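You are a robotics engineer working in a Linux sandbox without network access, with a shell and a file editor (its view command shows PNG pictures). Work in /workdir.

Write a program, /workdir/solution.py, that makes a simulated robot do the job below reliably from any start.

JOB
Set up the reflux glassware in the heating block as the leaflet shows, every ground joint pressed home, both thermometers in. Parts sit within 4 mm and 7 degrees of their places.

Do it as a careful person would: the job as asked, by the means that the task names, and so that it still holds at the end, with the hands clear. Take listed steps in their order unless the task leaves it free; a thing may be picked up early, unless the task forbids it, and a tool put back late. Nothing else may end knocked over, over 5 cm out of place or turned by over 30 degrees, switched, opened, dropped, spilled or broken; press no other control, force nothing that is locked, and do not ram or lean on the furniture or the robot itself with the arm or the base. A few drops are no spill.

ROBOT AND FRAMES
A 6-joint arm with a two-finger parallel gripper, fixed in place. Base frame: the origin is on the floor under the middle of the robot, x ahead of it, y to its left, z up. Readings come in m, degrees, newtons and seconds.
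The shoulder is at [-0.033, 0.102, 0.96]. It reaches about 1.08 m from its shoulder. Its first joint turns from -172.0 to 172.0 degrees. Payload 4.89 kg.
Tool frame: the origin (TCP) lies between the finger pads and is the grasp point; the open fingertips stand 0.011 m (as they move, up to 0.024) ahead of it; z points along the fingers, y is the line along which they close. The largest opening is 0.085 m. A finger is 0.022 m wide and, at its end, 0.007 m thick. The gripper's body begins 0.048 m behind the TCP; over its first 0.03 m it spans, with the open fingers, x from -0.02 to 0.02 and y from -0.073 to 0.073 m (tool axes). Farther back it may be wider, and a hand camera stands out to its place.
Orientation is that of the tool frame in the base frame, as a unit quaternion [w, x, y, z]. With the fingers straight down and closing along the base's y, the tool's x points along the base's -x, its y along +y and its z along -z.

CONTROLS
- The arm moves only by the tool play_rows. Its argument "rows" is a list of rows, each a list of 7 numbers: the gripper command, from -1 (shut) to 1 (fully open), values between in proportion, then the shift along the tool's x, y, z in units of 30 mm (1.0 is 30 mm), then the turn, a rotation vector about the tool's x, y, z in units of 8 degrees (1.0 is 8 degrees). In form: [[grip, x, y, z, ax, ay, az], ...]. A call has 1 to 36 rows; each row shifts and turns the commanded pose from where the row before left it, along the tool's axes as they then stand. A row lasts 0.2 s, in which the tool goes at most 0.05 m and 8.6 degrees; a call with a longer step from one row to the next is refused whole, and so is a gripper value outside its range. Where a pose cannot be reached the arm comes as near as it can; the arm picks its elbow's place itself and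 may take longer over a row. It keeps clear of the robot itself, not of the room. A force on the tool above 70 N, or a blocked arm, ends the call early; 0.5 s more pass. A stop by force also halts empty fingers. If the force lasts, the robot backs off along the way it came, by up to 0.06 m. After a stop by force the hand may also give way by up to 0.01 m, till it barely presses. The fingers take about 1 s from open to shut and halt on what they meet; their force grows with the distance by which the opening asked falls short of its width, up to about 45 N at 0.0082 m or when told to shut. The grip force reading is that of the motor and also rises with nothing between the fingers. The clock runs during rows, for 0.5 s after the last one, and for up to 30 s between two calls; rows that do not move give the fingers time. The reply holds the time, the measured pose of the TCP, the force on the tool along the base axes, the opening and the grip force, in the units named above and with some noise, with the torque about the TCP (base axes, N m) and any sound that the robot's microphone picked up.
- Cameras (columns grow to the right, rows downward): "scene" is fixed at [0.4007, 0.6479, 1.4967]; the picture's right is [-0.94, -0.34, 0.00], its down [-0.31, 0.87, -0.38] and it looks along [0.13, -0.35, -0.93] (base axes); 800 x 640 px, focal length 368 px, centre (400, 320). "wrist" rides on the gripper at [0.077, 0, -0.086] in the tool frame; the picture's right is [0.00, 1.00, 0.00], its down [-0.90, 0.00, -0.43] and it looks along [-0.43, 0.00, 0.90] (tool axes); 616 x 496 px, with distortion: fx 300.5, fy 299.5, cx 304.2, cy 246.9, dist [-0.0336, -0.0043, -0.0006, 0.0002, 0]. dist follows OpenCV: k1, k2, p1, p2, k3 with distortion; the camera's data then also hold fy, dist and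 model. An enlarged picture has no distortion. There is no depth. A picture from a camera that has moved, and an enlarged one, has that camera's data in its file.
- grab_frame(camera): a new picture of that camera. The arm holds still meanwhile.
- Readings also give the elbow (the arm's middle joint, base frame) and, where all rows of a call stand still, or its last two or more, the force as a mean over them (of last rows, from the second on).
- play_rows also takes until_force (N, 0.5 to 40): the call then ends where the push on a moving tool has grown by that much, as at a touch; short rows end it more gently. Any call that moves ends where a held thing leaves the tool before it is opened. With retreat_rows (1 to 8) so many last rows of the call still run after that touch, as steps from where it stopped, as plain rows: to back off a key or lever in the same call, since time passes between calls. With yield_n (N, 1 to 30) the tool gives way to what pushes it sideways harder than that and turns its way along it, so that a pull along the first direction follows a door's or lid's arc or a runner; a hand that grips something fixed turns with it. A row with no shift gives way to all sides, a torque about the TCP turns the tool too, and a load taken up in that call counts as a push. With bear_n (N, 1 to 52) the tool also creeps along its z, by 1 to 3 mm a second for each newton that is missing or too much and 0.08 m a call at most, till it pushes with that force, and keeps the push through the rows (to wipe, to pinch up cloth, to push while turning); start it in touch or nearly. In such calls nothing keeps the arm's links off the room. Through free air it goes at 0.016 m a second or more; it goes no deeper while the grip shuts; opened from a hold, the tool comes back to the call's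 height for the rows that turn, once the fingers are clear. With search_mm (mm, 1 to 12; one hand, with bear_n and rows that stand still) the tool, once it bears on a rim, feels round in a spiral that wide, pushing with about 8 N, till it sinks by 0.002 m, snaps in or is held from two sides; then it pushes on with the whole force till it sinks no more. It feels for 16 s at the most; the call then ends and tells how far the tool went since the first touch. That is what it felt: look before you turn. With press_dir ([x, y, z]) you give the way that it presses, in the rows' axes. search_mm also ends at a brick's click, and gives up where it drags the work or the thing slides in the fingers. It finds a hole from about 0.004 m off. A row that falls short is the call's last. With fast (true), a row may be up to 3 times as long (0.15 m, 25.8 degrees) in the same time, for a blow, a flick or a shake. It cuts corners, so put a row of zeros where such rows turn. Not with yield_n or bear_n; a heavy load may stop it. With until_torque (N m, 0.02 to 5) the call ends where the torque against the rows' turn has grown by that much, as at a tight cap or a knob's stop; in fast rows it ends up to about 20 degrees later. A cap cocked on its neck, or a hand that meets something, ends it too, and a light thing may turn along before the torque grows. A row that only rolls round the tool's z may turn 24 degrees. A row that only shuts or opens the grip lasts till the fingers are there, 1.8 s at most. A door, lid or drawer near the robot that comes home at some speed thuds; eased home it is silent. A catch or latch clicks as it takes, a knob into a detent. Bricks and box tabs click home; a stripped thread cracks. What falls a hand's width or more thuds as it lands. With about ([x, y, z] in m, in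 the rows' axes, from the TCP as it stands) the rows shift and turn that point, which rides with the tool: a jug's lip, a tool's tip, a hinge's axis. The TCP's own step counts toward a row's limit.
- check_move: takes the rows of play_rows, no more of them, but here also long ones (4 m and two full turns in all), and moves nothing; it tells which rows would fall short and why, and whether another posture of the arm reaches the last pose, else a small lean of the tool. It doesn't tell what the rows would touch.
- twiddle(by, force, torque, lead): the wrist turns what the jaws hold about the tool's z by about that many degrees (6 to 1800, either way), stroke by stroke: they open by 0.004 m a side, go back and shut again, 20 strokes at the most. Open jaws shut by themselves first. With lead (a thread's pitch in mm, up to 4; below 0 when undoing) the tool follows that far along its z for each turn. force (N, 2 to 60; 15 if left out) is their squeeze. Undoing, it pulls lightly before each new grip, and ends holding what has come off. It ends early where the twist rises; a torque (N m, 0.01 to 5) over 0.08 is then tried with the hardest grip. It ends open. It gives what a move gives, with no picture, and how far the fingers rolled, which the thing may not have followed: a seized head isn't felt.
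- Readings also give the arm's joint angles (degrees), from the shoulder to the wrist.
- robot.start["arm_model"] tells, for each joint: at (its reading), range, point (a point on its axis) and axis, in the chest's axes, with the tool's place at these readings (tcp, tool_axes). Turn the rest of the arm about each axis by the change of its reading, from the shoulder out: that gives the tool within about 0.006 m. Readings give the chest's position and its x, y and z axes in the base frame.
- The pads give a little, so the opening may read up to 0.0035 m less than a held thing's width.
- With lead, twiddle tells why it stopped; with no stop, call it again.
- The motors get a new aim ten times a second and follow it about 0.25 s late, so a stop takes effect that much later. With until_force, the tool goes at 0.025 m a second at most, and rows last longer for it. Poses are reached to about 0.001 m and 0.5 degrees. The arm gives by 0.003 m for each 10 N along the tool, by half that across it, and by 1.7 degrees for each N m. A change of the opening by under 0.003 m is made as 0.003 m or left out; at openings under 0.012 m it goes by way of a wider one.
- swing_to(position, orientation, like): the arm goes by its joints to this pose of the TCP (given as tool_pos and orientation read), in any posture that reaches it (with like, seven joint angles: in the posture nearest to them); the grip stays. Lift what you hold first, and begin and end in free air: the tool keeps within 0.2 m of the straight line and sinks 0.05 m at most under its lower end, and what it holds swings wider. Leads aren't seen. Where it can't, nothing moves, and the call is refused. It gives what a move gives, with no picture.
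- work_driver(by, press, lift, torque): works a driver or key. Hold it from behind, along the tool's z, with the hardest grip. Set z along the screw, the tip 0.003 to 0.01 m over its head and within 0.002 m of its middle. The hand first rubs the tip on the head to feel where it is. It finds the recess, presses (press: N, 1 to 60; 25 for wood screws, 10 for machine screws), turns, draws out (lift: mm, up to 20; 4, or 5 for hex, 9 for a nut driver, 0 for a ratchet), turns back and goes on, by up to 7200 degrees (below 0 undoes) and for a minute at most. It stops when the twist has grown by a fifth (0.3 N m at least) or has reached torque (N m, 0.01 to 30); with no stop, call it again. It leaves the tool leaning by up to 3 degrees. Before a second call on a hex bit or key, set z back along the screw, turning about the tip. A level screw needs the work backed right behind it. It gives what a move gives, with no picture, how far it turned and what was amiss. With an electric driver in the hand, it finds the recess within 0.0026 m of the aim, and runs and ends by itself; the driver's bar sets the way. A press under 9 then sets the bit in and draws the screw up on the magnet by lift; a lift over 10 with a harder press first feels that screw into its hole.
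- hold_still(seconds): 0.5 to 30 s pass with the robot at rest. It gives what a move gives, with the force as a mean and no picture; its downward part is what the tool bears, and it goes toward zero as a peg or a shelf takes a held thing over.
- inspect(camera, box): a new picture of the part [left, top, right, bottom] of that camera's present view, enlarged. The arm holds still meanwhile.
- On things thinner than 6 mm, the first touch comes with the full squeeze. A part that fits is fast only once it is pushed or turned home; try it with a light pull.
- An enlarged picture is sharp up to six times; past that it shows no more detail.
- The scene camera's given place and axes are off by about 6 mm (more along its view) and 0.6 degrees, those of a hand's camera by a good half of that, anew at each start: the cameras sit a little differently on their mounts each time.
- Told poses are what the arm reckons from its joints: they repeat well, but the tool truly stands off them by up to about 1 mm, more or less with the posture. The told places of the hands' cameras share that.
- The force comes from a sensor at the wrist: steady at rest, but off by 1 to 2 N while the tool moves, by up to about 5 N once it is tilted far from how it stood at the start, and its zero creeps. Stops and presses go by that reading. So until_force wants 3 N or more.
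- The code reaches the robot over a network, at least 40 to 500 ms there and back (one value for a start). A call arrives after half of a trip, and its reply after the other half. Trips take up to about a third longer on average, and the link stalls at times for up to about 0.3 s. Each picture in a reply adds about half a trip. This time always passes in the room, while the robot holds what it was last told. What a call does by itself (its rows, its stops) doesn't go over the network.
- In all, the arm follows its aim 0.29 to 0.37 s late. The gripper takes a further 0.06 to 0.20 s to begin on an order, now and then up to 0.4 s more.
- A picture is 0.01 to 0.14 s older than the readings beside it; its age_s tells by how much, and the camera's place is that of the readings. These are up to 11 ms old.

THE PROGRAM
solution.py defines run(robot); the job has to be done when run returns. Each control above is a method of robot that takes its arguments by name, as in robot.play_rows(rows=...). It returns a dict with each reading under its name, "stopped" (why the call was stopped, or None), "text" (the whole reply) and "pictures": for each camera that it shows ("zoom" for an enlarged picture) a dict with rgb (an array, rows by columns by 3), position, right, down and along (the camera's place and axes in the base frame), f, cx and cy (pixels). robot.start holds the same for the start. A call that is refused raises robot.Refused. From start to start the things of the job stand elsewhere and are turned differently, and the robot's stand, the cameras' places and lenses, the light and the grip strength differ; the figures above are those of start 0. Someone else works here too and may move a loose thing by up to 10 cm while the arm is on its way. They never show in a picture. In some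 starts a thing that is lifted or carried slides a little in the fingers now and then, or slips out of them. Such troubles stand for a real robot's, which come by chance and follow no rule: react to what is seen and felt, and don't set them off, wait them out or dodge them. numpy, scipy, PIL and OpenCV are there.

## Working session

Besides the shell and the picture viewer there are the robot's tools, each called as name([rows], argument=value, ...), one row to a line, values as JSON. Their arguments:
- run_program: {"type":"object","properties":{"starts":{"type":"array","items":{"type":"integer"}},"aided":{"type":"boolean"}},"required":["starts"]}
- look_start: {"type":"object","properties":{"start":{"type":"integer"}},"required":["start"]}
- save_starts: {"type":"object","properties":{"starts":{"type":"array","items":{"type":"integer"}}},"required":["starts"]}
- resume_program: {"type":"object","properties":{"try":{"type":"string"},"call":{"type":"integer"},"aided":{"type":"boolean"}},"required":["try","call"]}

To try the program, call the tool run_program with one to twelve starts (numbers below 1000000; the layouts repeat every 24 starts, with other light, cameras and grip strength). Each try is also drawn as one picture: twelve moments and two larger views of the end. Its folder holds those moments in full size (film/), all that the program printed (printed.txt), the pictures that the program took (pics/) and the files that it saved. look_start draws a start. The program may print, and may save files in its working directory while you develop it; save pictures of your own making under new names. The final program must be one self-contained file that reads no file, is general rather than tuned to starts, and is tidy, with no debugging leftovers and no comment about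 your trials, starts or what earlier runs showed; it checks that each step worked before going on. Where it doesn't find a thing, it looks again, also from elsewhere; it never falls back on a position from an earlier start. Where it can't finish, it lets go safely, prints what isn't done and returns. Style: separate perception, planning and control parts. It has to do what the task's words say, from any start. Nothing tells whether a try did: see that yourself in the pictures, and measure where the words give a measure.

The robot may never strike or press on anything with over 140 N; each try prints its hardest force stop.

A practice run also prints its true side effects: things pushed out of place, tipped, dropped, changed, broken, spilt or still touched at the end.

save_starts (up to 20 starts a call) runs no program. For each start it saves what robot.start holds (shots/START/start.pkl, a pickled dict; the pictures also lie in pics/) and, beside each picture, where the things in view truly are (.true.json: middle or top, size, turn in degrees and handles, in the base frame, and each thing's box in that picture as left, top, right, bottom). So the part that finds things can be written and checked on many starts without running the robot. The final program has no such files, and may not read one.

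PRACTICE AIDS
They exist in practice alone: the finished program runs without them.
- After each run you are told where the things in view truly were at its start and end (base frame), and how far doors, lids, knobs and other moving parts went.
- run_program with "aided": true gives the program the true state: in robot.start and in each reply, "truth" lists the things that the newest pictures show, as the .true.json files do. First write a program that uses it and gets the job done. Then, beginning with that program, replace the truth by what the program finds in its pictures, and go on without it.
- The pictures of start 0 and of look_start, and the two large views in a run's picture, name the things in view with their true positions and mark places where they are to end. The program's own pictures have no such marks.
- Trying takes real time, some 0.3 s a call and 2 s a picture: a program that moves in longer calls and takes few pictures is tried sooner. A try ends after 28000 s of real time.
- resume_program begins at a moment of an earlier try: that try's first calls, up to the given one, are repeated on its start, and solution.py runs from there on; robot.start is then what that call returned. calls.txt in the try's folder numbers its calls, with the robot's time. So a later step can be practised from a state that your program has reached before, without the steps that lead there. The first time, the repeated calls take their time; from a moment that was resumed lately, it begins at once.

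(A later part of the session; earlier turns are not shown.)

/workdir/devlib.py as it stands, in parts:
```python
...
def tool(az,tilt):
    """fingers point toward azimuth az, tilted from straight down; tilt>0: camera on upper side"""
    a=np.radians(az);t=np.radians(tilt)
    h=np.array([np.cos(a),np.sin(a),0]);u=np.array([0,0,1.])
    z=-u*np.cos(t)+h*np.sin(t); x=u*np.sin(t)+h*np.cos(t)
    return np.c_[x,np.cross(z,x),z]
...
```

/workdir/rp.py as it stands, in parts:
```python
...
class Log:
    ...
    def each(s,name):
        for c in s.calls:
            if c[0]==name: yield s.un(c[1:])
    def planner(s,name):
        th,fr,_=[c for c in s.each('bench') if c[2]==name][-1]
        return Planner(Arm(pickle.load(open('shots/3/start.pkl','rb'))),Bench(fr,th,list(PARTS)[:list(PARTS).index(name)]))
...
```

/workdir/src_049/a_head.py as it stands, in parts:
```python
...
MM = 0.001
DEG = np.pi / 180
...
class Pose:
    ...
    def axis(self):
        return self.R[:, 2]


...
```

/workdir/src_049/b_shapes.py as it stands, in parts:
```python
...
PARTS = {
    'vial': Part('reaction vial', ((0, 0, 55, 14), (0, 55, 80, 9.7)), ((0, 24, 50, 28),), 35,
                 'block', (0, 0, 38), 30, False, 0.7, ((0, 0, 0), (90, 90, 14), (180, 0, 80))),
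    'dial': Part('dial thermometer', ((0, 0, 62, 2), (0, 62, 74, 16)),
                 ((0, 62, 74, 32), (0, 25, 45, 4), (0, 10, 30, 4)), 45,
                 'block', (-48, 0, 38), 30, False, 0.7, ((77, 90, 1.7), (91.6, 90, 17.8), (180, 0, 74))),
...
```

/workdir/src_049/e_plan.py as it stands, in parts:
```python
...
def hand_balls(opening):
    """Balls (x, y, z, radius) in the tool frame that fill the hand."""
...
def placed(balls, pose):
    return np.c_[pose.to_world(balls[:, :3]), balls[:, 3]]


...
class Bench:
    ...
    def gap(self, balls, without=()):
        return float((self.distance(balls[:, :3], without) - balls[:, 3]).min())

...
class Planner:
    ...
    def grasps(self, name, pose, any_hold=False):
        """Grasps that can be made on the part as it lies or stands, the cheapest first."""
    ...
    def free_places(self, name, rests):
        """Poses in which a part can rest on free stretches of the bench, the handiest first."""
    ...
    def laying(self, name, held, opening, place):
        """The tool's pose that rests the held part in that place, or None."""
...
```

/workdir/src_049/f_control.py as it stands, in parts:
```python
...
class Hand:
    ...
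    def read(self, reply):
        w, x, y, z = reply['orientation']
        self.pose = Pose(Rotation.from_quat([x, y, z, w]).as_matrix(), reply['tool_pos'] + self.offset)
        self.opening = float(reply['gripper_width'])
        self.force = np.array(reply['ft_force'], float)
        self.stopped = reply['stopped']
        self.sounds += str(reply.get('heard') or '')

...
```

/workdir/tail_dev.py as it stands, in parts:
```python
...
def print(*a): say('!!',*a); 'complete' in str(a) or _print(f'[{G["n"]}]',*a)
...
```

```bash
cd /workdir; sed -n 1,330p src/g_job.py
```

```text
@dataclass
class Load:
    """The part in the fingers."""
    name: str
    width: float
    source: Pose       # where it was taken from
    gripped: Pose      # in the tool frame, when the fingers shut
    pose: Pose         # the same, as last seen


class Mover:
    """Carries out guarded motions, and knows what the hand holds."""
    ASLANT = (72, 90, 7)       # how a part is let down that is held from its end

    def __init__(self, hand, planner):
        self.hand, self.planner, self.bench = hand, planner, planner.bench
        self.load = None
        self.lost = {}         # name: where a part was last known to be

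    def balls(self, spare=0.0):
        """Balls in the tool frame that fill the hand and what it holds."""
        balls = hand_balls(min(self.hand.opening + spare, FULL_OPENING))
        if self.load is None:
            return balls
        return np.vstack([balls, placed(part_balls(self.load.name), self.load.pose)])

    def check_load(self):
        if self.load is not None and (self.hand.stopped or self.hand.opening < self.load.width - 3 * MM):
            self.hand.still(5)
            if self.hand.opening < 1.5 * MM:
                load, self.load = self.load, None
                pose = self.hand.pose @ load.pose
                self.lost[load.name] = pose.to_world(PARTS[load.name].middle)
                if np.linalg.norm((pose.p - load.source.p)[:2]) < 0.02:
                    self.bench.things[load.name] = load.source
                raise Setback('it slipped out of the fingers')

    def move(self, path, pace=0.04, **options):
        """False if a touch ended the motion."""
        free = self.hand.follow(path, pace, **options)
        self.check_load()
        return free

    def go(self, goal):
        """Takes the tool through free air to that pose."""
        path = self.planner.route(self.hand.aim, goal, self.balls(2 * MM))
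        if path is None:
            self.move([self.planner.way_out(self.hand.aim, self.balls())], 0.01, until_force=6)
            raise Setback('there is no free way for the arm')
        if not self.move(path):
            raise Setback('the arm was stopped on its way')

    def settle(self, goal, point):
        """Comes down to the goal so that this point of the tool is true. All joints move, lest one stick."""
        hand, aim = self.hand, goal
        outward = level(heading_of(goal.p) + 45 * DEG)
        for _ in range(4):
            hand.play([aim.shifted(UP * 0.012 + outward * 0.005)] * 2 + [aim.shifted(UP * 0.008)] * 2 + [aim] * 2)
            self.check_load()
            miss = (goal.to_world(point) - hand.pose.to_world(point)) * [1, 1, 0]
            if np.linalg.norm(miss) < 0.45 * MM:
                break
            aim = aim.shifted(0.6 * miss)

    def approach(self, grasp):
        """Brings the open fingers to where the way in begins."""
        self.hand.open_to(grasp.opening)
        self.go(grasp.tool.shifted(grasp.entry))

    def close_on(self, grasp):
        """Goes in round the part and grips it. Gives the pose of the tool before the fingers shut."""
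        hand, start = self.hand, self.hand.aim
        trouble = 'the fingers met something on their way in'
        if self.move([start.shifted(grasp.tool.p - hand.pose.p)], 0.01, until_force=5) \
                or np.linalg.norm(hand.pose.p - grasp.tool.p) < 3 * MM:
            tool = hand.pose
            hand.open_to(0)
            if abs(hand.opening - grasp.width + 0.5 * MM) < 2.5 * MM:
                return tool
            hand.open_to(grasp.opening)
            trouble = 'the fingers did not close on it squarely'
        self.planner.shunned.append(grasp.tool)
        self.move([start], 0.02)
        raise Setback(trouble)

    def lift(self, name, grasp):
        """Grips a loose part and lifts it clear."""
        pose = self.bench.things[name]
        held = self.close_on(grasp).inverse() @ pose
        pinch = held.to_world([0, 0, -held.p @ held.axis]) if name != 'head' else np.zeros(3)
        held = held.turned(np.cross(held.axis, held.axis * [1, 0, 1]), pinch).shifted(-pinch * [0, 1, 0])
        self.load = Load(name, grasp.width, pose, held, held)
        self.lost.pop(name, None)
        del self.bench.things[name]
        start = self.hand.aim
        if not self.move([start.shifted(lift_off(name, pose))], 0.01, until_force=12):
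            self.move([start], 0.005, until_force=6)
            self.bench.things[name] = pose
            self.planner.shunned.append(grasp.tool)
            self.let_go(grasp.opening)
            raise Setback('it caught on something as it was lifted')

    def let_go(self, opening):
        """Opens the fingers and draws the hand back."""
        self.load = None
        self.hand.open_to(opening)
        self.move([self.planner.way_out(self.hand.aim, hand_balls(opening))], 0.015)

    def lay(self, places):
        """Rests the held part in the first of these places that can be reached."""
        name, opening = self.load.name, self.load.width + 10 * MM
        tool = next(filter(None, (self.planner.laying(name, self.load.pose, opening, place) for place in places)), None)
        if tool is None:
            raise Setback('there is no free place to lay it')
        self.go(tool.shifted(UP * 0.035))
        if self.move([tool.shifted(UP * 0.012)], 0.015, until_force=4):
            self.move([tool.shifted(-UP * 0.006)], 0.002, until_force=3)
        self.bench.things[name] = self.hand.pose @ self.load.pose
        self.let_go(opening)

    def put_down(self):
        """Frees the hand of whatever it holds."""
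        if self.load is not None:
            name = self.load.name
            self.lay(place for rests in (PARTS[name].rests, [self.ASLANT])
                     for place in self.planner.free_places(name, rests))

    def lower(self, mouth, axis, depth):
        """Lowers the held part from just over a mouth till it meets something. Gives how far it has gone in, or None.

        Where it binds on its way, the hand gives way to the side and pushes a little harder.
        """
        hand, idle, sunk = self.hand, self.hand.force, 0.0
        for force in (4, 9):
            side = np.cross(axis, np.cross(hand.force - idle, axis))
            start = hand.aim.shifted(np.clip(side, -4, 4) * 0.25 * MM)
            if self.move([start, start.shifted(-axis * 0.012)], 0.0015, until_force=force) \
                    and self.move([start.shifted(-axis * (depth - sunk + 0.015))], 0.003, until_force=4):
                return None
            sunk = (mouth - (hand.pose @ self.load.pose).p) @ axis
            if not 0.7 * MM < sunk < depth - 6 * MM:
                break
        return sunk

    def push(self, way, force, travel):
        """Pushes that way till the force is reached or the travel is used up. True if a joint snapped home."""
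        self.hand.sounds = ''
        self.move([self.hand.aim.shifted(way * travel)], 0.002, until_force=force)
        return 'snap' in self.hand.sounds

    def press_from_above(self, name):
        """Presses with the shut fingers on a mounted part, or on the topmost one that it carries."""
        while self.bench.riders(name):
            name = self.bench.riders(name)[0]
        tool = self.planner.pressing(name)
        if tool is None:
            raise Setback('its top is out of reach')
        self.hand.open_to(0)
        self.go(tool.shifted(UP * 0.04))
        if not self.move([tool.shifted(-UP * 0.005)], 0.004, until_force=4):
            if not self.push(-UP, 25, 0.016) and PARTS[name].ground:
                self.push(-UP, 35, 0.02)
        self.move([tool.shifted(UP * 0.04)], 0.015)

    def turn_stack(self, angle):
        """Turns the glassware in the block by as much of the angle as one grip allows. False if there is no grip."""
        bench = self.bench
        handles = [name for name in reversed(bench.mounted) if PARTS[name].ground]
        plan = next(filter(None, (self.planner.turning(name, angle) for name in handles)), None)
        if plan is None:
            return False
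        grasp, path = plan
        self.approach(grasp)
        self.close_on(grasp)
        self.move(path, 0.01)
        bench.place_stack(path[-1] @ grasp.tool.inverse() @ bench.things['vial'])
        self.let_go(grasp.opening)
        return True


# ======================================================================================
# The job
# ======================================================================================

class Scout:
    """Takes the camera round and keeps what is known of the bench up to date."""
    # Where the overview looks: rows across the bench, as (how far ahead, how far to the left).
    TILES = ((0.1, (0.45, 0.15, -0.15, -0.45)), (0.24, (-0.3, 0, 0.3)), (0.38, (0.45, 0.15, -0.15, -0.45)))
    # Looks at the block: (turn of the hand in degrees, distance, slant in degrees).
    HIGH_LOOKS = ((-120, 0.42, 10), (0, 0.42, 20), (120, 0.42, 10))
    CLOSE_LOOKS = ((180, 0.24, 40), (120, 0.3, 5), (60, 0.24, 35), (0, 0.24, 15), (-60, 0.3, 40), (-120, 0.24, 20))

    def __init__(self, mover):
        self.mover, self.hand, self.planner, self.bench = mover, mover.hand, mover.planner, mover.bench
        self.overviews = 0
        self.surveyed = False      # whether the last survey still holds
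        self.doubted = None        # the pose in which a part was missed just before it was to be gripped

    def picture(self, point, radius):
        return self.hand.picture(point, radius, self.mover.balls())

    def look(self, point, radius, distance, slant, unlike=(), subject=(), heading=None):
        """A view of the point, from another side than the earlier views."""
        pose = self.planner.viewpoint(self.hand.aim, point, distance, slant * DEG, hand_balls(FULL_OPENING),
                                      [point - view.camera.p for view in unlike], subject, heading)
        if pose is None:
            raise Setback('the camera cannot be brought there')
        self.mover.go(pose)
        if self.hand.command < 1:
            self.hand.open_to(FULL_OPENING)
        return self.picture(point, radius)

    @contextmanager
    def wary_of(self, name):
        """Meanwhile the arm keeps above the room that things not yet found may take up."""
        self.bench.things[name] = self.bench.frame
        try:
            yield
        finally:
            del self.bench.things[name]

    # ---- the whole bench

    def overview(self):
        """Views of the whole bench from high above, from other places each time."""
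        shift = 0.03 * np.array([np.sin(2.1 * self.overviews), np.sin(1.3 * self.overviews), 0])
        slant = 10 + 12 * (self.overviews % 3)
        self.overviews += 1
        with self.wary_of('unseen furniture'):
            return [self.look(self.bench.frame.to_world(shift + [x, y, 0]), 0.17, 0.44, slant)
                    for x, row in self.TILES for y in row]

    def cells(self, step, margin):
        """Points on the bench top, as far as the arm reaches."""
        half = BENCH_WIDTH / 2 - margin
        return grid(self.bench.frame, np.arange(margin, 0.52, step), np.arange(-half, half, step))

    def survey_furniture(self):
        """Finds the block, the leaflet and the racks from high above. Gives the views."""
        bench = self.bench
        for _ in range(3):
            views = self.overview()
            found = find_block_and_leaflet(views, bench.frame)
            if 'block' in found:
                bench.place_block(found['block'])
                bench.things = {name: bench.things[name] for name in bench.mounted} | found
                with self.wary_of('unseen furniture'):
                    self.calibrate(self.HIGH_LOOKS, views)
                racks = find_racks(views, self.cells(0.006, 0.03), bench.things)
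                with self.wary_of('unseen furniture'):
                    views += [self.look(pose.to_world(UP * 0.07), 0.14, 0.38, 25) for pose in racks.values()]
                bench.things.update(racks)
                if 'leaflet' in found and len(racks) == len(RACKS):
                    break
        if 'block' not in found:
            raise Upset('the heating block was not found')
        return views

    def survey(self):
        """Finds the furniture and the loose parts, and how the camera sits on the hand."""
        bench, views = self.bench, self.survey_furniture()
        furniture = {name: pose for name, pose in bench.things.items() if name not in PARTS}
        bench.frame = find_bench(views, bench.frame, furniture)
        self.note_racked(views)
        with self.wary_of('unseen parts'):
            self.calibrate(self.CLOSE_LOOKS, views)
        for name in set(furniture) - {'block'}:
            pose = upright([*furniture[name].p[:2], bench.height], heading_of(furniture[name].R[:, 0]))
            bench.things[name] = fit_level(views, SHAPES[name], pose, (5, 3, 2, 1.5))
        self.note_racked(views)
        for slants, least in (((8,), 0.65), ((8, 40), 0.45)):
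            leads = self.search([name for name in PARTS if name not in bench.things], views, slants)
            bench.things.update({name: pose for name, (score, pose) in assign(leads, 0.035).items() if score > least})
        self.surveyed = True

    def note_racked(self, views):
        for name, (rack, _) in RACKS.items():
            if rack in self.bench.things and name not in self.bench.mounted:
                score, pose = find_in_rack(views, name, self.bench.things[rack])
                if score > 0.45:
                    self.bench.things[name] = pose

    def search(self, names, views, slants, also=()):
        """Looks closer wherever the views show something unknown, and also at these points.

        Gives likely poses for each of the parts.
        """
        known = dict(self.bench.things)
        spots = unknown_spots(views, self.cells(0.009, 0.025), known)[:14 // len(slants)] if names else []
        with self.wary_of('unseen parts'):
            close = [self.look(point, 0.105, 0.28, slant)
                     for point in sorted([*spots, *also], key=heading_of) for slant in slants]
        leads = {name: find_on_bench(close, name, self.cells(0.003, 0.005), known) for name in names if close}
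        return {name: found for name, found in leads.items() if found}

    def calibrate(self, looks, earlier):
        """Measures on the block how the camera sits on the hand, and corrects the earlier views by that."""
        bench, block = self.bench, self.bench.things['block']
        views = [self.look(block.to_world(UP * 0.03), 0.09, distance, slant, subject=('block', *bench.mounted),
                           heading=heading_of(block.p) + turned * DEG) for turned, distance, slant in looks]
        mount, block = calibrate(views, SHAPES['block'], block)
        if min(support([view], SHAPES['block'], block) for view in views) < 0.4:
            raise Setback('the views of the heating block do not agree')
        self.hand.mount = mount
        for view in earlier:
            view.camera = view.told @ mount
        bench.place_block(block)
        bench.frame = bench.frame.shifted(UP * (block.p[2] - bench.height))

    # ---- one loose part

    def examine(self, name, point):
        """The exact pose of a loose part whose middle is near the point; None if it is not there."""
        part, bench = PARTS[name], self.bench
        radius = part.length / 2 + 0.02
        views = [self.look(point, radius + 0.02, 0.22, 15, subject=(name,))]
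        others = {other: pose for other, pose in bench.things.items() if other != name}
        cells = patch_of_cells(point, bench.height, 0.024, 0.002)
        found = find_on_bench(views, name, cells, others, by_colour=False)
        if not found or found[0][0] < 0.35:
            return None
        bench.things[name] = found[0][1]
        views.append(self.look(found[0][1].to_world(part.middle), radius, 0.2, 45, views, (name,)))
        if found[0][0] < 0.8:
            found = find_on_bench(views, name, cells, others, by_colour=False) or found
        score, pose = max((refine(views, name, option, bench.height) for rival, option in found
                           if rival > 0.8 * found[0][0]), key=lambda entry: entry[0])
        return pose if score > 0.62 else None

    def examine_rack(self, name):
```

```bash
cd /workdir; sed -n 330,640p src/g_job.py
```

```text
    def examine_rack(self, name):
        """The exact pose of a part that stands in its rack; None if it is not there."""
        part, pose, views = PARTS[name], self.bench.things[name], []
        point = pose.to_world(UP * 0.62 * part.length)
        for _ in range(2):
            views.append(self.look(point, 0.55 * part.length, 0.25, 55, views, (name,)))
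        rack, height = RACKS[name]
        holes = patch_of_cells(pose.p, self.bench.height, 0.012, 0.002)
        _, pose = scan(views, in_rack(name), [upright(UP * height)], holes, MM, 3 * MM)[0]
        score, pose = refine(views, name, pose, self.bench.height)
        if score <= 0.62 and support(views, SHAPES[rack], self.bench.things[rack]) < 0.3:
            raise Upset('its rack is not where it was')
        return pose if score > 0.62 else None

    def sightings(self, name):
        """Looks for a part in ever wider circles; gives its pose or None after each look."""
        part, bench = PARTS[name], self.bench
        pose, last = bench.things.get(name), self.mover.lost.get(name)
        if pose is not None:
            last = pose.to_world(part.middle)
            yield self.examine_rack(name) if racked(name, pose) else self.examine(name, last)
        near = []
        for wide in (True,) if last is None else (False, False, True):
            bench.things.pop(name, None)
            if wide:
                tops = [pose.to_world(UP * 0.04) for other, pose in bench.things.items() if other in FURNITURE]
                leads = self.search([name], self.overview(), (8, 40), tops)
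            else:
                with self.wary_of('unseen parts'):
                    near.append(self.look(np.r_[last[:2], bench.height], 0.17, 0.42, 10 + 10 * len(near), near))
                leads = self.search([name], near[-1:], (8, 40))
            tried = []
            for score, lead in leads.get(name, []):
                middle = lead.to_world(part.middle)
                if score > 0.4 and all(np.linalg.norm(middle - other) > 0.02 for other in tried):
                    tried.append(middle)
                    yield self.examine(name, middle)

    def locate(self, name):
        pose = next(filter(None, self.sightings(name)), None)
        if pose is None:
            self.bench.things.pop(name, None)
            raise Upset('it was not found')
        self.bench.things[name] = pose

    def still_there(self, name):
        """From where the hand is, checks that a loose part has not been moved."""
        part, pose = PARTS[name], self.bench.things[name]
        view = self.picture(pose.to_world(part.middle), part.length / 2 + 0.02)
        shape = in_rack(name) if racked(name, pose) else SHAPES[name]
        fitted = fit([view], shape, pose, [2 * MM, 2 * MM, 0, 0, 0, 2 * DEG], pivot=part.middle,
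                     reaches=(1.5, 1, 0.7, 0.5))
        moved = np.linalg.norm(fitted.to_world(part.grip) - pose.to_world(part.grip))
        faint = self.doubted is not None and np.linalg.norm(self.doubted.p - pose.p) < 2 * MM
        there = moved < 2 * MM and support([view], shape, fitted) > (0.2 if faint else 0.45) * part.clear
        self.doubted = None if there else pose
        return there

    # ---- the set-up

    def check_assembly(self, names=(), earlier=()):
        """Measures the block and what stands in it from two sides. Gives those views, and close ones of these parts."""
        bench = self.bench
        block = bench.things['block']
        tops = [bench.things[name].to_world(UP * PARTS[name].length)[2] for name in bench.mounted]
        tall = max([0.04] + [top - block.p[2] for top in tops])
        point, views, close = block.p + UP * tall / 2, [], {name: [] for name in names}
        for _ in range(2):
            views.append(self.look(point, max(0.085, 0.62 * tall), max(0.25, 1.1 * tall), 55, [*earlier, *views],
                                   ('block', *bench.mounted)))
            for name in names:
                sunk, length = PARTS[name].depth * MM, PARTS[name].length
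                middle = bench.things[name].to_world(UP * (sunk + length) / 2)
                close[name].append(self.picture(middle, (length - sunk) / 2 + 0.03))
        block = fit_level(views, SHAPES['block'], block, (4, 2.5, 1.5, 1, 0.7))
        if support(views, SHAPES['block'], block) < 0.4:
            raise Upset('the heating block is not where it was')
        bench.place_block(block)
        if 'vial' in bench.mounted:
            bench.place_stack(find_stack(sum(close.values(), views), bench.mounted, bench.things['vial'], 1 * DEG))
        return views, close

    def check_seats(self, names):
        """Those of these parts that are not seen to be home, with how far they stand proud: infinitely if unseen."""
        amiss, earlier = dict.fromkeys(names, np.inf), []
        for _ in range(3):
            views, close = self.check_assembly(list(amiss), earlier)
            earlier += views
            for name in close:
                score, proud = find_in_seat(close[name], name, self.bench.things[name])
                if score > 0.4:
                    amiss[name] = proud
            amiss = {name: proud for name, proud in amiss.items() if proud > 3.5 * MM}
            if not amiss:
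                break
        return amiss

    def regard_load(self, doubt, touch):
        """Corrects the pose of the held part by what the camera shows of it."""
        load, hand = self.mover.load, self.hand
        part, pose, fingers = PARTS[load.name], hand.pose @ load.pose, hand_balls(hand.opening)
        views = [hand.picture(pose.to_world(part.middle * [1, 1, 0.9]), 0.6 * part.length + 0.01, fingers),
                 hand.picture(pose.p, 0.03, fingers)]
        load.pose = find_in_hand(views, load.name, views[0].told @ hand.lens.inverse(), load.gripped, doubt, touch)

    def regard_carrier(self, name, touched):
        """From over a part's place, checks what it is to go into, and follows how that gave way to a touch."""
        bench = self.bench
        mouth = bench.seat(name).to_world(UP * PARTS[name].depth * MM)
        if PARTS[name].carrier == 'block':
            shape, known, place = SHAPES['block'], bench.things['block'], bench.place_block
            views = [self.picture(known.to_world(UP * 0.038), 0.085)]
            found = fit_level(views, shape, known, (4, 2.5, 1.5, 1, 0.7))
        else:
            shape, known, place = stack_shape(bench.mounted), bench.things['vial'], bench.place_stack
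            views = [self.picture(mouth - UP * 0.04, 0.08)]
            found = find_stack(views, bench.mounted, known, 0.2 * DEG)
        before, after = support(views, shape, known), support(views, shape, found)
        if after < 0.15:
            raise Upset('what it goes into is not where it was')
        if shape is SHAPES['block'] or after > before + (0.02 if touched else 0.15):
            place(found)


class Job:
    """Works through the leaflet, and after a setback goes on from wherever the job stands."""
    SETBACKS = 15

    def __init__(self, robot):
        self.hand = Hand(robot)
        self.bench = Bench(upright(UP * BENCH_HEIGHT + 0.55 * level(BENCH_HEADING), BENCH_HEADING))
        self.planner = Planner(Arm(robot.start), self.bench)
        self.mover = Mover(self.hand, self.planner)
        self.scout = Scout(self.mover)
        self.unchecked = []    # mounted parts not yet seen in their places
        self.unpressed = []    # mounted parts not yet known to be pressed home

    def take(self, name):
        """Gets the part into the hand in a way in which it can be mounted."""
        for _ in range(3):
            self.scout.locate(name)
            pose = self.bench.things[name]
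            cost, grasp = self.planner.grasp_to_mount(name, pose) or (np.inf, None)
            detour = self.planner.relaying(name, pose, min(cost - 2, 6)) if cost > 4.5 else None
            if detour is not None:
                grasp = detour[0]
            if grasp is None:
                raise Setback('it cannot be gripped as it lies')
            self.mover.approach(grasp)
            if not self.scout.still_there(name):
                raise Setback('it has been moved')
            self.mover.lift(name, grasp)
            if detour is None:
                return
            self.mover.lay([detour[1]])
        raise Setback('it does not stay as it is laid')

    def insert(self, name):
        """Lowers the held part into its place, feeling for the mouth. Gives its pose there."""
        mover, hand, load = self.mover, self.hand, self.mover.load
        depth = PARTS[name].depth * MM
        heading = self.planner.mounting(name, load.pose, load.width + 10 * MM)
        if heading is None:
            raise Setback('its place is out of reach')
        heading = heading[1]

        def tool_at(rise):
            seat = self.bench.seat(name, heading)
            return seat.shifted(seat.axis * rise) @ load.pose.inverse()
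        mover.go(tool_at(depth + HOVER))
        touch, missed = None, []
        for doubt in (0.002, 0.02, 0.2, 0.002, 0.002):
            self.scout.regard_carrier(name, bool(missed))
            self.scout.regard_load(doubt, touch)
            seat = self.bench.seat(name, heading)
            mouth = seat.to_world(UP * depth)
            sideways = np.cross(UP, hand.pose.R[:, 1])[:2]
            offset = next_aim([((tool @ load.pose).p - mouth)[:2] for tool in missed], sideways)
            above = tool_at(depth + 0.005).shifted([*offset, 0])
            mover.move([above.shifted(UP * 0.012)], 0.01)
            mover.settle(above, load.pose.p)
            begun = hand.aim
            sunk = mover.lower(mouth, seat.axis, depth)
            if sunk is not None and sunk > 0.008:
                return seat
            normal = seat.axis @ hand.pose.R
            touch = normal, hand.pose.to_local(mouth) @ normal
            missed.append(hand.pose)
            mover.move([begun.shifted(seat.axis * 0.012)], 0.01)
        if PARTS[name].carrier == 'block':
            raise Upset('its hole in the heating block was not found')
        raise Setback('it does not go into its place')

    def note_mounted(self, name, seat, home):
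        self.bench.put_in(name, seat)
        self.unchecked.append(name)
        if not home:
            self.unpressed.append(name)

    def mount(self, name):
        """One step of the leaflet."""
        self.take(name)
        seat = self.insert(name)
        self.note_mounted(name, seat, not PARTS[name].ground or self.mover.push(-seat.axis, 17, 0.011))
        self.mover.let_go(self.mover.load.width + 10 * MM)
        self.secure()
        if name not in self.bench.mounted:
            raise Setback('it is not in its place')

    def confirm(self):
        """Looks at the unchecked parts. Those that are gone count as loose; those that stand proud, as unpressed."""
        bench = self.bench
        amiss = self.scout.check_seats(self.unchecked)
        for name, proud in amiss.items():
            if proud == np.inf and name in bench.mounted:
                self.mover.lost[name] = bench.things[name].to_world(PARTS[name].middle)
                bench.take_out(name)
        self.unpressed = [name for name in bench.mounted if name in self.unpressed or name in amiss]
        self.unchecked = list(self.unpressed)

    def press_home(self):
        while self.unpressed:
            self.mover.press_from_above(self.unpressed[0])
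            self.unpressed.pop(0)
        if self.unchecked and max(self.scout.check_seats(self.unchecked).values(), default=0) > 6 * MM:
            raise Setback('it does not go home')
        self.unchecked = []

    def align(self):
        """Turns the glassware in the block till the side neck points to the spare holes."""
        for _ in range(5):
            if abs(self.bench.askew()) < 2.5 * DEG or not self.mover.turn_stack(self.bench.askew()):
                break
            self.scout.check_assembly()
        if abs(self.bench.askew()) > 5 * DEG:
            raise Setback('the side neck does not point to the spare holes')

    def secure(self):
        """Sees to it that what has been mounted is there, is pressed home and points the right way."""
        self.confirm()
        self.press_home()
        self.align()

    def regain(self):
        """Frees the hand and finds out anew how things stand. A missing part may have dropped into its place."""
        bench = self.bench
        self.mover.put_down()
        if not self.scout.surveyed:
            self.scout.survey()
        for name in [name for name in PARTS if name not in bench.mounted][:1]:
            seat, last = bench.seat(name), self.mover.lost.get(name)
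            if name not in bench.things and last is not None and np.linalg.norm((last - seat.p)[:2]) < 0.03:
                self.note_mounted(name, seat, not PARTS[name].ground)
        if bench.mounted:
            self.secure()

    def work(self):
        """True once the job is done."""
        in_a_row = 0
        for _ in range(self.SETBACKS):
            step = 'the bench'
            try:
                self.regain()
                for name in PARTS:
                    if name not in self.bench.mounted:
                        step = f'the {PARTS[name].title}'
                        self.mount(name)
                        in_a_row = 0
                step, self.unchecked = 'the finished set-up', list(PARTS)
                self.secure()
                if len(self.bench.mounted) < len(PARTS):
                    raise Setback('a part is missing')
                return True
            except Setback as setback:
                print(f'Setback with {step}: {setback}.')
                in_a_row += 1
                if isinstance(setback, Upset) or in_a_row % 3 == 0:
                    self.scout.surveyed = False
        return False

    def withdraw(self):
        """Leaves the hand empty, open and well clear of the things."""
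        try:
            self.mover.put_down()
            self.scout.look(self.bench.frame.to_world([0.1, 0, 0]), 0.17, 0.55, 10)
        except Setback as setback:
            print(f'Setback while drawing back: {setback}.')

    def undone(self):
        """What is left to do, in words."""
        left = [f'the {PARTS[name].title} is not mounted' for name in PARTS if name not in self.bench.mounted]
        left += [f'the {PARTS[name].title} is not known to be home'
                 for name in dict.fromkeys(self.unchecked + self.unpressed)]
        return left + ['the side neck does not point to the spare holes'] * bool(abs(self.bench.askew()) > 5 * DEG)


def run(robot):
    job = Job(robot)
    done = job.work()
    job.withdraw()
    print('The reflux set-up is complete.' if done else 'Not done: ' + '; '.join(job.undone()) + '.')
```

```bash
cd /workdir; cat src/f_control.py; cat e39.py; cat mc.py; cat rp.py; cat ed.py; cat probe1.py; cat tail_dev.py
```

```text
# ======================================================================================
# Control
# ======================================================================================

class Setback(Exception):
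    """A step did not work out."""


class Upset(Setback):
    """A setback after which the whole bench has to be looked over anew."""


class Hand:
    """Moves the tool, works the fingers and takes the pictures."""

    def __init__(self, robot):
        self.robot = robot
        self.command = 1.0
        self.lens = CAMERA                            # the camera's told place in the tool frame
        self.mount = IDENTITY                         # the camera's true place in its told frame
        self.offset = np.zeros(3)                     # from the tool's readings to the camera's
        self.equations = np.c_[np.diag([0.1, 0.1, 0.5, 1, 1, 0.01]), np.zeros(6)]
        self.sounds = ''
        self.read(robot.start)
        self.aim = self.pose                          # the commanded pose, from which rows count
        self.agree_with(robot.start['pictures']['wrist'])

    def read(self, reply):
        w, x, y, z = reply['orientation']
        self.pose = Pose(Rotation.from_quat([x, y, z, w]).as_matrix(), reply['tool_pos'] + self.offset)
        self.opening = float(reply['gripper_width'])
        self.force = np.array(reply['ft_force'], float)
        self.stopped = reply['stopped']
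        self.sounds += str(reply.get('heard') or '')

    def agree_with(self, picture):
        """Fits the camera's told places by an offset of the tool's readings and a shift of the camera on the tool."""
        usual = self.pose.shifted(-self.offset) @ CAMERA
        self.equations = np.r_[self.equations, np.c_[np.eye(3), usual.R, picture['position'] - usual.p]]
        offset, shift = np.linalg.lstsq(self.equations[:, :6], self.equations[:, 6], rcond=None)[0].reshape(2, 3)
        self.pose, self.aim = self.pose.shifted(offset - self.offset), self.aim.shifted(offset - self.offset)
        self.offset, self.lens = offset, CAMERA @ upright(shift)

    def call(self, control, **arguments):
        try:
            return getattr(self.robot, control)(**arguments)
        except self.robot.Refused as refusal:
            raise Setback(f'the robot refused a call: {refusal}') from refusal

    def play(self, poses, **options):
        """One call with a row to each pose."""
        rows = []
        for last, pose in zip([self.aim] + poses, poses):
            step = last.inverse() @ pose
            rows.append([self.command, *(step.p / 0.03), *(turn_vector(step.R) / (8 * DEG))])
        begun = self.aim
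        self.read(self.call('play_rows', rows=[[float(value) for value in row] for row in rows], **options))
        self.aim = poses[-1]
        miss = self.pose.p - self.aim.p
        twist = turn_vector(self.pose.R @ self.aim.R.T)
        way = self.aim.p - begun.p
        if self.stopped and 'until_force' in options and np.linalg.norm(twist) < 2 * DEG and way.any():
            self.aim = self.aim.shifted(unit(way) * (miss @ unit(way)))
        elif self.stopped or 'bear_n' in options or 'yield_n' in options or np.linalg.norm(miss) > 4 * MM:
            self.aim = self.pose
        elif np.linalg.norm(way) > 0.02 and not options:
            self.aim = Pose(turn(0.4 * twist) @ self.aim.R, self.aim.p + 0.4 * miss)

    def follow(self, path, pace=0.04, **options):
        """Goes along the poses, starting and ending gently, at most that far a row. False if stopped."""
        path = [self.aim] + list(path)
        turns = [turn_vector(b.R @ a.R.T) for a, b in zip(path, path[1:])]
        effort = [max(np.linalg.norm(b.p - a.p) / pace, np.linalg.norm(w) / (180 * DEG * pace), 1e-6)
                  for a, b, w in zip(path, path[1:], turns)]
        marks = np.r_[0, np.cumsum(effort)]
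        count = int(marks[-1]) + 3
        speed = np.minimum(1, np.minimum(np.arange(1, count + 1), np.arange(count, 0, -1)) / 2)
        poses = []
        for mark in np.cumsum(speed) / speed.sum() * marks[-1]:
            i = min(np.searchsorted(marks, mark) - 1, len(effort) - 1)
            t = (mark - marks[i]) / effort[i]
            poses.append(Pose(turn(t * turns[i]) @ path[i].R, path[i].p + t * (path[i + 1].p - path[i].p)))
        poses.append(poses[-1])
        for first in range(0, len(poses), 36):
            self.play(poses[first:first + 36], **options)
            if self.stopped:
                return False
        return True

    def still(self, rows=2, **options):
        self.play([self.aim] * rows, **options)

    def open_to(self, opening):
        self.command = float(np.clip(2 * opening / FULL_OPENING - 1, -1, 1))
        self.still(1)

    def picture(self, point, radius, balls):
        """An enlarged view of all within that radius of the point. The balls ride on the tool and block its sight."""
        camera = self.pose @ self.lens @ self.mount
        v = camera.to_local(point)
        lens = self.robot.start['pictures']['wrist']
        size = np.array(lens['rgb'].shape[1::-1])
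        half = np.clip(lens['f'] * radius / v[2], 42, size[1] / 2 - 1) * size / size[1]
        middle = np.clip([lens['cx'], lens['cy']] + lens['f'] * v[:2] / v[2], half, size - half)
        box = [int(value) for value in (*(middle - half), *(middle + half))]
        picture = self.call('inspect', camera='wrist', box=box)['pictures']['zoom']
        self.agree_with(picture)
        return View(picture, self.mount, placed(balls, (self.lens @ self.mount).inverse()))


exec(open('rp.py').read())
def show(P,name,g):
    body=placed(hand_balls(g.opening),g.tool)
    return f'cost {g.cost:.1f} w {g.width/MM:.0f} tool z {g.tool.axis} tip in tool {g.part.p/MM} axis {g.part.axis} gap {P.bench.gap(body,("dial",))/MM:.1f} entry {g.entry/MM}'
L=Log('051_start255'); P=L.planner('dial'); P.bench.mounted=['vial']
pose=[r for a,k,r in L.each('refine') if a[1]=='dial'][2][1]; P.bench.things['dial']=pose
t=time.time(); G=P.grasps('dial',pose,True); print(len(G),time.time()-t)
place=next(P.free_places('dial',PARTS['dial'].rests[1:2]))
ok=[i for i,g in enumerate(G) if P.laying('dial',g.part,g.opening,place)]
print(len(ok),ok[:40],time.time()-t)
for i in ok[:12]: print(i,show(P,'dial',G[i]))
r=P.relaying('dial',pose,6); print(show(P,'dial',r[0]))
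import os; os.environ['OMP_NUM_THREADS']='1'; os.environ['OPENBLAS_NUM_THREADS']='1'
exec(open('rp.py').read())
LAY=pickle.load(open('layouts.pkl','rb'))
arm=Arm(pickle.load(open('shots/3/start.pkl','rb')))
def layout(seed):
    r=np.random.default_rng(seed); U=r.uniform
    th0,fr=LAY[int(r.integers(12))]; th0={k:Pose(*v) for k,v in th0.items()}
    fr=Pose(*fr).shifted([U(-.02,.02),U(-.02,.02),0]); B=Bench(fr)
    def box(name):
        (l,h)=FURNITURE[name][0]; return np.array([(x,y,15,2) for x in np.linspace(l[0],h[0],12) for y in np.linspace(l[1],h[1],6)])*MM
    B.things['leaflet']=fr@upright([U(.48,.55),U(-.06,.17),0],(-90+U(-19,14))*DEG)
    for name,xs,ys,yaw in (('low rack',(.18,.33),(.18,.35),(55,125)),('high rack',(.13,.33),(-.23,-.13),(50,130)),('block',(.09,.31),(-.22,.17),(0,360))):
        for _ in range(500):
            p=fr@upright([U(*xs),U(*ys),0],(U(*yaw)+180*r.integers(2)*0)*DEG)
            if B.gap(placed(box(name),p))>0.008: break
        B.things[name]=p
    for name,(rack,h) in RACKS.items():
        v=th0[rack].to_local(th0[name].p); v[0]*=r.choice([-1,1])
        B.things[name]=upright(B.things[rack].to_world([v[0],v[1],h]))
    for name in ('vial','dial','head','adapter','tube'):
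        rests=[x for x in PARTS[name].rests if x[0]<180][:1 if name=='vial' else 2]
        while True:
            p=resting(name,rests[r.integers(len(rests))],U(0,6.28)).shifted(fr.to_world([U(.05,.38),U(-.33,.43),0]))
            if B.gap(placed(part_balls(name),p))>0.003: break
        B.things[name]=p
    return B
def trial(seed):
    B=layout(seed); P=Planner(arm,B); notes=[]
    for name in PARTS:
        pose=B.things[name]
        cost,grasp=P.grasp_to_mount(name,pose) or (np.inf,None)
        det=P.relaying(name,pose,min(cost-2,6)) if cost>4.5 else None
        if det:
            B.things[name]=det[1]; cost,grasp=P.grasp_to_mount(name,det[1]); notes.append(f'relay {name}')
        if grasp is None: notes.append(f'FAIL {name} grasps {len(P.grasps(name,pose,True))} gap {B.gap(placed(part_balls(name),pose),(name,))/MM:.0f}')
        elif cost>6: notes.append(f'dear {name} {cost:.1f}')
        del B.things[name]
        h=P.mounting(name,grasp.part,grasp.width+10*MM)[1] if grasp else 0.0
        if grasp:
            seat=B.seat(name,h); balls=np.vstack([hand_balls(grasp.width+2*MM),placed(part_balls(name),grasp.part)])
            if P.route(grasp.tool.shifted(lift_off(name,pose)),seat.shifted(UP*(PARTS[name].depth*MM+HOVER))@grasp.part.inverse(),balls) is None: notes.append(f'NOROUTE {name}')
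        B.put_in(name,B.seat(name,h))
        if PARTS[name].ground and P.pressing(name) is None: notes.append(f'NOPRESS {name}')
        if name=='head':
            if abs(B.askew())>2.5*DEG and P.turning('head',B.askew()) is None: notes.append('NOTURN')
            B.place_stack(Pose(B.things['block'].R,B.things['vial'].p))
    return notes
if __name__=='__main__':
    for seed in range(int(sys.argv[1]),int(sys.argv[2])): print(seed,trial(seed),flush=True)
import glob,pickle,sys,time
for f in sorted(glob.glob('src/*.py')): exec(open(f).read())
from mont import mont
np.set_printoptions(linewidth=200,suppress=True,precision=2)
NAMES={'vial':'reaction vial','dial':'dial thermometer','head':'two-necked head','adapter':'thermometer adapter','stem':'stem thermometer','condenser':'air condenser','tube':'drying tube','block':'heating block'}
class Log:
    def __init__(s,run):
        s.dir=sorted(glob.glob(f'runs/{run}*'))[-1] if not run.startswith('runs') else run
        s.pics,s.calls=pickle.load(open(s.dir+'/log.pkl','rb')); s.v={}
    def view(s,i,mount=IDENTITY):
        if i not in s.v:
            p=dict(s.pics[i][0]); p['rgb']=cv2.imdecode(p['rgb'],1); s.v[i]=View(p,mount,p.get('fingers',np.zeros((0,4)))); s.v[i].index=i
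        s.v[i].camera=s.v[i].told@mount
        return s.v[i]
    def truth(s,i,name): return next((t for t in s.pics[i][1] or [] if t['name']==NAMES.get(name,name)),None)
    def un(s,o):
        if isinstance(o,tuple) and o and isinstance(o[0],str) and o[0]=='View': return s.view(o[1],s.un(o[2]))
        if isinstance(o,tuple) and o and isinstance(o[0],str) and o[0]=='Pose': return Pose(o[1],o[2])
        if isinstance(o,dict): return {k:s.un(v) for k,v in o.items()}
        if isinstance(o,list): return [s.un(v) for v in o]
        if isinstance(o,tuple): return tuple(s.un(v) for v in o)
        return o
    def each(s,name):
        for c in s.calls:
            if c[0]==name: yield s.un(c[1:])
    def planner(s,name):
        th,fr,_=[c for c in s.each('bench') if c[2]==name][-1]
        return Planner(Arm(pickle.load(open('shots/3/start.pkl','rb'))),Bench(fr,th,list(PARTS)[:list(PARTS).index(name)]))
def overlay(view,items,zoom=1,gamma=1):
    im=cv2.resize((255*(view.rgb[...,::-1]/255.)**gamma).astype(np.uint8),None,fx=zoom,fy=zoom,interpolation=cv2.INTER_CUBIC)
    for k,(shape,pose) in enumerate(items):
        _,px,_=view.contour(SHAPES[shape] if isinstance(shape,str) else shape,pose,1.5*MM)
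        for u,v in (px+.5)*zoom-.5:
            if abs(u)<5000 and abs(v)<5000: cv2.circle(im,(int(u*16),int(v*16)),12,[(255,0,255),(0,255,0),(0,200,255)][k%3],-1,cv2.LINE_AA,4)
    return im
def sheet(out,ims,cols,scale=1):
    h=max(i.shape[0] for i in ims); w=max(i.shape[1] for i in ims); rows=-(-len(ims)//cols)
    S=np.zeros((rows*h,cols*w,3),np.uint8)
    for k,i in enumerate(ims): S[k//cols*h:k//cols*h+i.shape[0],k%cols*w:k%cols*w+i.shape[1]]=i
    cv2.imwrite(out,cv2.resize(S,None,fx=scale,fy=scale,interpolation=cv2.INTER_AREA))
def rename(th):
    return {{'low rack':'short rack','high rack':'long rack'}.get(k,k):v for k,v in th.items()}
def sub(p,*pairs):
    p='src/'+p+'.py' if '.' not in p else p
    s=open(p).read()
    for a,b in pairs:
        assert s.count(a)==1,(p,s.count(a),a)
        s=s.replace(a,b)
    open(p,'w').write(s)
def block(p,start,end,new):
    """replace from start up to (not including) end"""
    p='src/'+p+'.py' if '.' not in p else p
    s=open(p).read(); assert s.count(start)==1,(p,s.count(start),start)
    i=s.index(start); j=len(s) if end is None else s.index(end,i+len(start))
    open(p,'w').write(s[:i]+new+s[j:])

def run(robot):
    np.set_printoptions(precision=1, suppress=True)
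    r = robot.play_rows(rows=[[2*0.046/0.085-1,0,0,0,0,0,0]])
    start = dict(r); start['pictures'] = robot.grab_frame(camera='wrist')['pictures']
    robot.start = start
    hand = Hand(robot); hand.command = 2*0.046/0.085-1
    p0 = hand.pose
    tip = np.array([836.08, 338.34, 813.37]) * MM
    print('tool', p0.p/MM, p0.axis*100, 'tip in tool', p0.to_local(tip)/MM)
    free = hand.follow([hand.aim.shifted(-UP*0.035)], 0.003, until_force=4)
    print(free, (hand.pose.p-p0.p)/MM, 'tip in tool', hand.pose.to_local(tip)/MM, hand.force, hand.stopped)
    robot.grab_frame(camera='wrist')
    robot.inspect(camera='scene', box=[200,150,400,310])

# ---------------- development tail
import resource, pickle, time, sys, traceback
np.set_printoptions(linewidth=220, suppress=True, precision=1)
NAMES={'vial':'reaction vial','dial':'dial thermometer','head':'two-necked head','adapter':'thermometer adapter','stem':'stem thermometer','condenser':'air condenser','tube':'drying tube','block':'heating block'}
PICS=[]; CALLS=[]; G={'job':None,'t0':time.process_time(),'clock':0,'n':0,'truth':{}}
def pack(o):
    if isinstance(o,View): return ('View',o.index,pack(o.told.inverse()@o.camera))
    if isinstance(o,Pose): return ('Pose',o.R,o.p)
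    if isinstance(o,dict): return {k:pack(v) for k,v in o.items()}
    if isinstance(o,list): return [pack(v) for v in o]
    if isinstance(o,tuple): return tuple(pack(v) for v in o)
    if isinstance(o,(Shape,Group)): return 'shape'
    return o
_print=print; VERB=open('verbose.txt','w')
def say(*a): _print(f'[{G["n"]:3d} p{len(PICS):<3d}]',*a,file=VERB,flush=True)
def print(*a): say('!!',*a); 'complete' in str(a) or _print(f'[{G["n"]}]',*a)
def err(name,pose):
    t=G['truth'].get(NAMES[name])
    if t is None or pose is None: return ''
    mid=PARTS[name].middle if name in PARTS else UP*0.019
    return f"err {(pose.to_world(mid)-G['job'].hand.offset-t['centre'])/MM} tilt {angle_between(pose.axis,UP)/DEG:.1f}/{t['tilt']}"+(f" yaw {heading_of(pose.R[:,0])/DEG:.1f}/{t['yaw']}" if name in('head','block') else '')
class Spy:
    def __init__(s,r): s.r=r; s.start=r.start; s.Refused=r.Refused
    def __getattr__(s,k):
        def call(**a):
            r=getattr(s.r,k)(**a); G['n']+=1; G['clock']=r.get('clock',G['clock'])
            if k=='inspect':
                z=dict(r['pictures']['zoom']); z['rgb']=cv2.imencode('.png',z['rgb'],[cv2.IMWRITE_PNG_COMPRESSION,1])[1]; PICS.append((z,r.get('truth'),G['job'].hand.offset)); G['truth'].update({t['name']:t for t in r.get('truth') or []})
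            if r.get('heard'): (say if r['heard']=='snap' else print)('   heard',r['heard']); G['snaps']=G.get('snaps',0)+str(r['heard']).count('snap')
            if r.get('stopped') and 'until_force' not in a: print('   STOPPED',r['stopped'][:80])
            return r
        return call
_vi=View.__init__
def _vinit(s,p,m,f): _vi(s,p,m,f); s.index=len(PICS)-1; PICS[-1][0]['fingers']=f
View.__init__=_vinit
def spy(name,show):
    f=globals()[name]
    def g(*a,**k):
        t=time.process_time(); r=f(*a,**k); CALLS.append((name,pack(a),pack(k),pack(r)))
        txt=show(a,r)
        if txt: say('  ',name,txt,f'{time.process_time()-t:.1f}s')
        return r
    globals()[name]=g
spy('find_block_and_leaflet',lambda a,r:str(list(r)))
spy('find_racks',lambda a,r:str({n:p.p/MM for n,p in r.items()}))
spy('find_in_rack',lambda a,r:f'{a[1]} {r[0]:.2f}')
spy('find_on_bench',lambda a,r:f'{a[1]} '+' '.join(f'{s:.2f}' for s,_ in r)+(' '+err(a[1],r[0][1]) if r else ''))
spy('unknown_spots',lambda a,r:str(len(r)))
spy('refine',lambda a,r:f'{a[1]} {r[0]:.2f} '+err(a[1],r[1]))
spy('calibrate',lambda a,r:f'{r[0].p/MM} {turn_vector(r[0].R)/DEG} z {r[1].p[2]:.4f} '+err('block',r[1])+' '+' '.join(f'{support([v],a[1],r[1]):.2f}' for v in a[0]))
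spy('find_in_hand',lambda a,r:f'{a[1]} d {(r.p-a[3].p)@a[3].R/MM} {np.cross(a[3].axis,r.axis)/DEG} prior '+err(a[1],a[2]@a[3])+' post '+err(a[1],a[2]@r))
spy('find_stack',lambda a,r:f'lean {r.axis[:2]/DEG} yaw {wrap(heading_of(r.R[:,0])-heading_of(G["job"].bench.things["block"].R[:,0]))/DEG:.1f} '+' '.join(n+' '+err(n,r@p) for n,p in list(stack_of(a[1]).items())[-1:]))
spy('find_in_seat',lambda a,r:f'{a[1]} {r[0]:.2f} proud {r[1]/MM:.1f} '+err(a[1],a[2]))
def spym(cls,name,show):
    f=getattr(cls,name)
    def g(*a,**k):
        t=time.process_time(); r=f(*a,**k); txt=show(a,k,r)
        if txt: say('  ',name,txt,f'{time.process_time()-t:.1f}s')
        return r
    setattr(cls,name,g)
spym(Planner,'grasp_to_mount',lambda a,k,r:f'{a[1]} '+('None' if r is None else f'cost {r[0]:.1f} lean {angle_between(r[1].part.axis,[0,0,-1])/DEG:.0f} open {(r[1].opening-r[1].width)/MM:.0f}'))
spym(Planner,'relaying',lambda a,k,r:f'{a[1]} '+('None' if r is None else f'cost {r[0].cost:.1f} to {r[1].p/MM}'))
spym(Scout,'still_there',lambda a,k,r:f'{a[1]} {r} {SUP[-1]/PARTS[a[1]].clear:.2f}')
SUP=[]; _sup=support
def support(*a): SUP.append(_sup(*a)); return SUP[-1]
spym(Scout,'regard_carrier',lambda a,k,r:f'{a[1]} {SUP[-2]:.2f} {SUP[-1]:.2f}')
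spym(Mover,'turn_stack',lambda a,k,r:f'{a[1]/DEG:.1f} {r}')
spym(Mover,'press_from_above',lambda a,k,r:a[1])
spym(Bench,'place_block',lambda a,k,r:err('block',a[1]))
def _mv(a,k,r):
    m=a[0]; h=m.hand
    if 'until_force' in k and not r:
        s=''
        if m.load is not None and PARTS[m.load.name].carrier in m.bench.things:
            s=f'to seat {((h.pose@m.load.pose).p-m.bench.seat(m.load.name).p)/MM}'
        return f'touch({k["until_force"]}) {s} F {h.force} w {h.opening/MM:.1f}'
spym(Mover,'move',_mv)
spym(Mover,'close_on',lambda a,k,r:f'{(r.p-a[1].tool.p)/MM} w {a[0].hand.opening/MM:.1f} F {a[0].hand.force}')
_m=Job.mount
def _mount(s,name): say('==',name,f'offset {np.round(s.hand.offset/MM,2).tolist()} lens {np.round((CAMERA.inverse()@s.hand.lens).p/MM,2).tolist()}',f'clock {G["clock"]:.0f} cpu {time.process_time()-G["t0"]:.0f} rss {resource.getrusage(0).ru_maxrss//1024}'); CALLS.append(('bench',pack(dict(s.bench.things)),pack(s.bench.frame),name)); return _m(s,name)
Job.mount=_mount
_ji=Job.__init__
def _jinit(s,r): G['job']=s; _ji(s,r)
Job.__init__=_jinit
_run=run
def run(robot):
    try: _run(Spy(robot))
    except StopIteration: pass
    except Exception: print(traceback.format_exc()[-900:])
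    finally:
        pickle.dump((PICS,CALLS),open('log.pkl','wb'))
        print('snaps',G.get('snaps',0),'END mounted',len(G['job'].bench.mounted),f'clock {G["clock"]:.0f} cpu {time.process_time()-G["t0"]:.0f} rss {resource.getrusage(0).ru_maxrss//1024}')
# absent-seat scores
_cs=Scout.check_assembly
def _ca(s,names=(),earlier=()):
    nxt=[n for n in PARTS if n not in s.bench.mounted][:1]
    if not ABSENT or not nxt or not names: return _cs(s,names,earlier)
    n=nxt[0]; old=s.bench.things.get(n); P=s.picture; extra=[]; seen=[]
    def pic(point,radius):
        v=P(point,radius)
        if not any(np.allclose(v.told.p,p,atol=2e-3) for p in seen):
            seen.append(v.told.p); part=PARTS[n]
            extra.append(P(s.bench.seat(n).to_world(UP*(part.depth*MM+part.length)/2),(part.length-part.depth*MM)/2+0.03))
        return v
    s.picture=pic
    try: r=_cs(s,names,earlier)
    finally: del s.picture
    say('ABSENT next:'); find_in_seat(extra,n,s.bench.seat(n))
    return r
Scout.check_assembly=_ca
ABSENT=False
```

```bash
cd /workdir; cat > e40.py <<'EOF'
exec(open('rp.py').read())
def show(P,name,g):
    body=placed(hand_balls(g.opening),g.tool)
    return f'cost {g.cost:.1f} w {g.width/MM:.0f} tool z {g.tool.axis} tip in tool {g.part.p/MM} axis {g.part.axis} gap {P.bench.gap(body,("dial",))/MM:.1f} entry {g.entry/MM}'
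L=Log('051_start255'); P=L.planner('dial'); P.bench.mounted=['vial']
pose=[r for a,k,r in L.each('refine') if a[1]=='dial'][2][1]; P.bench.things['dial']=pose
t=time.time(); G=P.grasps('dial',pose,True); print(len(G),time.time()-t)
from collections import Counter
print(Counter((round(g.width/MM),round(np.arctan2(g.part.axis[0],g.part.axis[2])/DEG)) for g in G))
for rest in PARTS['dial'].rests[:2]:
    for place in list(P.free_places('dial',[rest]))[:7]:
        t=time.time()
        ok=[i for i,g in enumerate(G) if P.laying('dial',g.part,g.opening,place)]
        print(rest,place.p,place.axis,len(ok),ok[:10],f'{time.time()-t:.1f}')
EOF
python e40.py; grep -n "def resting" -A12 src/d_find.py; grep -n "def racked" -A8 src/*.py
```

```text
228 5.1591877937316895
Counter({(4, -12): 46, (4, 0): 42, (4, 12): 42, (4, 25): 26, (4, -25): 24, (4, -45): 18, (4, -60): 15, (32, 25): 7, (32, -25): 6, (32, -45): 2})
(77, 90, 1.7) [0.27 0.75 0.74] [-0.26 -0.94  0.22] 0 [] 0.2
(77, 90, 1.7) [0.25 0.75 0.74] [ 0.33 -0.92  0.22] 0 [] 0.2
(77, 90, 1.7) [0.29 0.74 0.74] [-0.75 -0.62  0.22] 0 [] 0.3
(77, 90, 1.7) [0.23 0.74 0.74] [ 0.79 -0.56  0.22] 0 [] 0.3
(77, 90, 1.7) [0.29 0.72 0.74] [-0.97 -0.08  0.22] 0 [] 0.3
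(77, 90, 1.7) [0.22 0.72 0.74] [ 0.97 -0.01  0.22] 0 [] 0.3
(77, 90, 1.7) [0.29 0.7  0.74] [-0.84  0.49  0.22] 0 [] 0.3
(91.6, 90, 17.8) [0.27 0.75 0.76] [-0.27 -0.96 -0.03] 0 [] 0.3
(91.6, 90, 17.8) [0.24 0.75 0.76] [ 0.34 -0.94 -0.03] 25 [54, 120, 121, 124, 126, 149, 150, 155, 165, 166] 0.4
(91.6, 90, 17.8) [0.29 0.74 0.76] [-0.77 -0.64 -0.03] 25 [54, 120, 121, 124, 126, 149, 150, 155, 165, 166] 0.4
(91.6, 90, 17.8) [0.23 0.74 0.76] [ 0.81 -0.58 -0.03] 67 [0, 2, 23, 24, 27, 54, 73, 75, 79, 80] 0.5
(91.6, 90, 17.8) [0.29 0.72 0.76] [-1.   -0.08 -0.03] 16 [54, 200, 201, 202, 204, 205, 206, 209, 213, 220] 0.5
(91.6, 90, 17.8) [0.22 0.72 0.76] [ 1.   -0.01 -0.03] 67 [0, 2, 23, 24, 27, 54, 73, 75, 79, 80] 0.5
(91.6, 90, 17.8) [0.29 0.7  0.76] [-0.86  0.51 -0.03] 67 [0, 2, 23, 24, 27, 54, 73, 75, 79, 80] 0.5
191:def resting(name, rest, heading=0.0):
192-    """The pose of a part that rests on a level top, with its middle over the origin."""
193-    tilt, roll, height = rest
194-    R = turn(UP * heading) @ turn([0, tilt * DEG, 0]) @ turn(UP * roll * DEG)
195-    return Pose(R, -R @ PARTS[name].middle * [1, 1, 0] + UP * height * MM)
196-
197-
198-def clutter(views, points, window):
199-    """Above 0 near the points where the views show more edges than a bare top has, known things aside."""
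200-    def density(view):
201-        sharp = (np.linalg.norm(view.grain(), axis=2) > 0.6) * view.heeded
202-        size = int(window * view.scale_at(points[0, 2])) | 1
203-        return cv2.blur(sharp, (size, size))
src/d_find.py:230:def racked(name, pose):
src/d_find.py-231-    return name in RACKS and pose.axis[2] > 0.98
src/d_find.py-232-
src/d_find.py-233-
src/d_find.py-234-def in_rack(name):
src/d_find.py-235-    """What can be seen of a part that stands in its rack."""
src/d_find.py-236-    rack, height = RACKS[name]
src/d_find.py-237-    return Group([(name, IDENTITY)], floor=FURNITURE[rack][0][1][2] * MM - height)
src/d_find.py-238-
```

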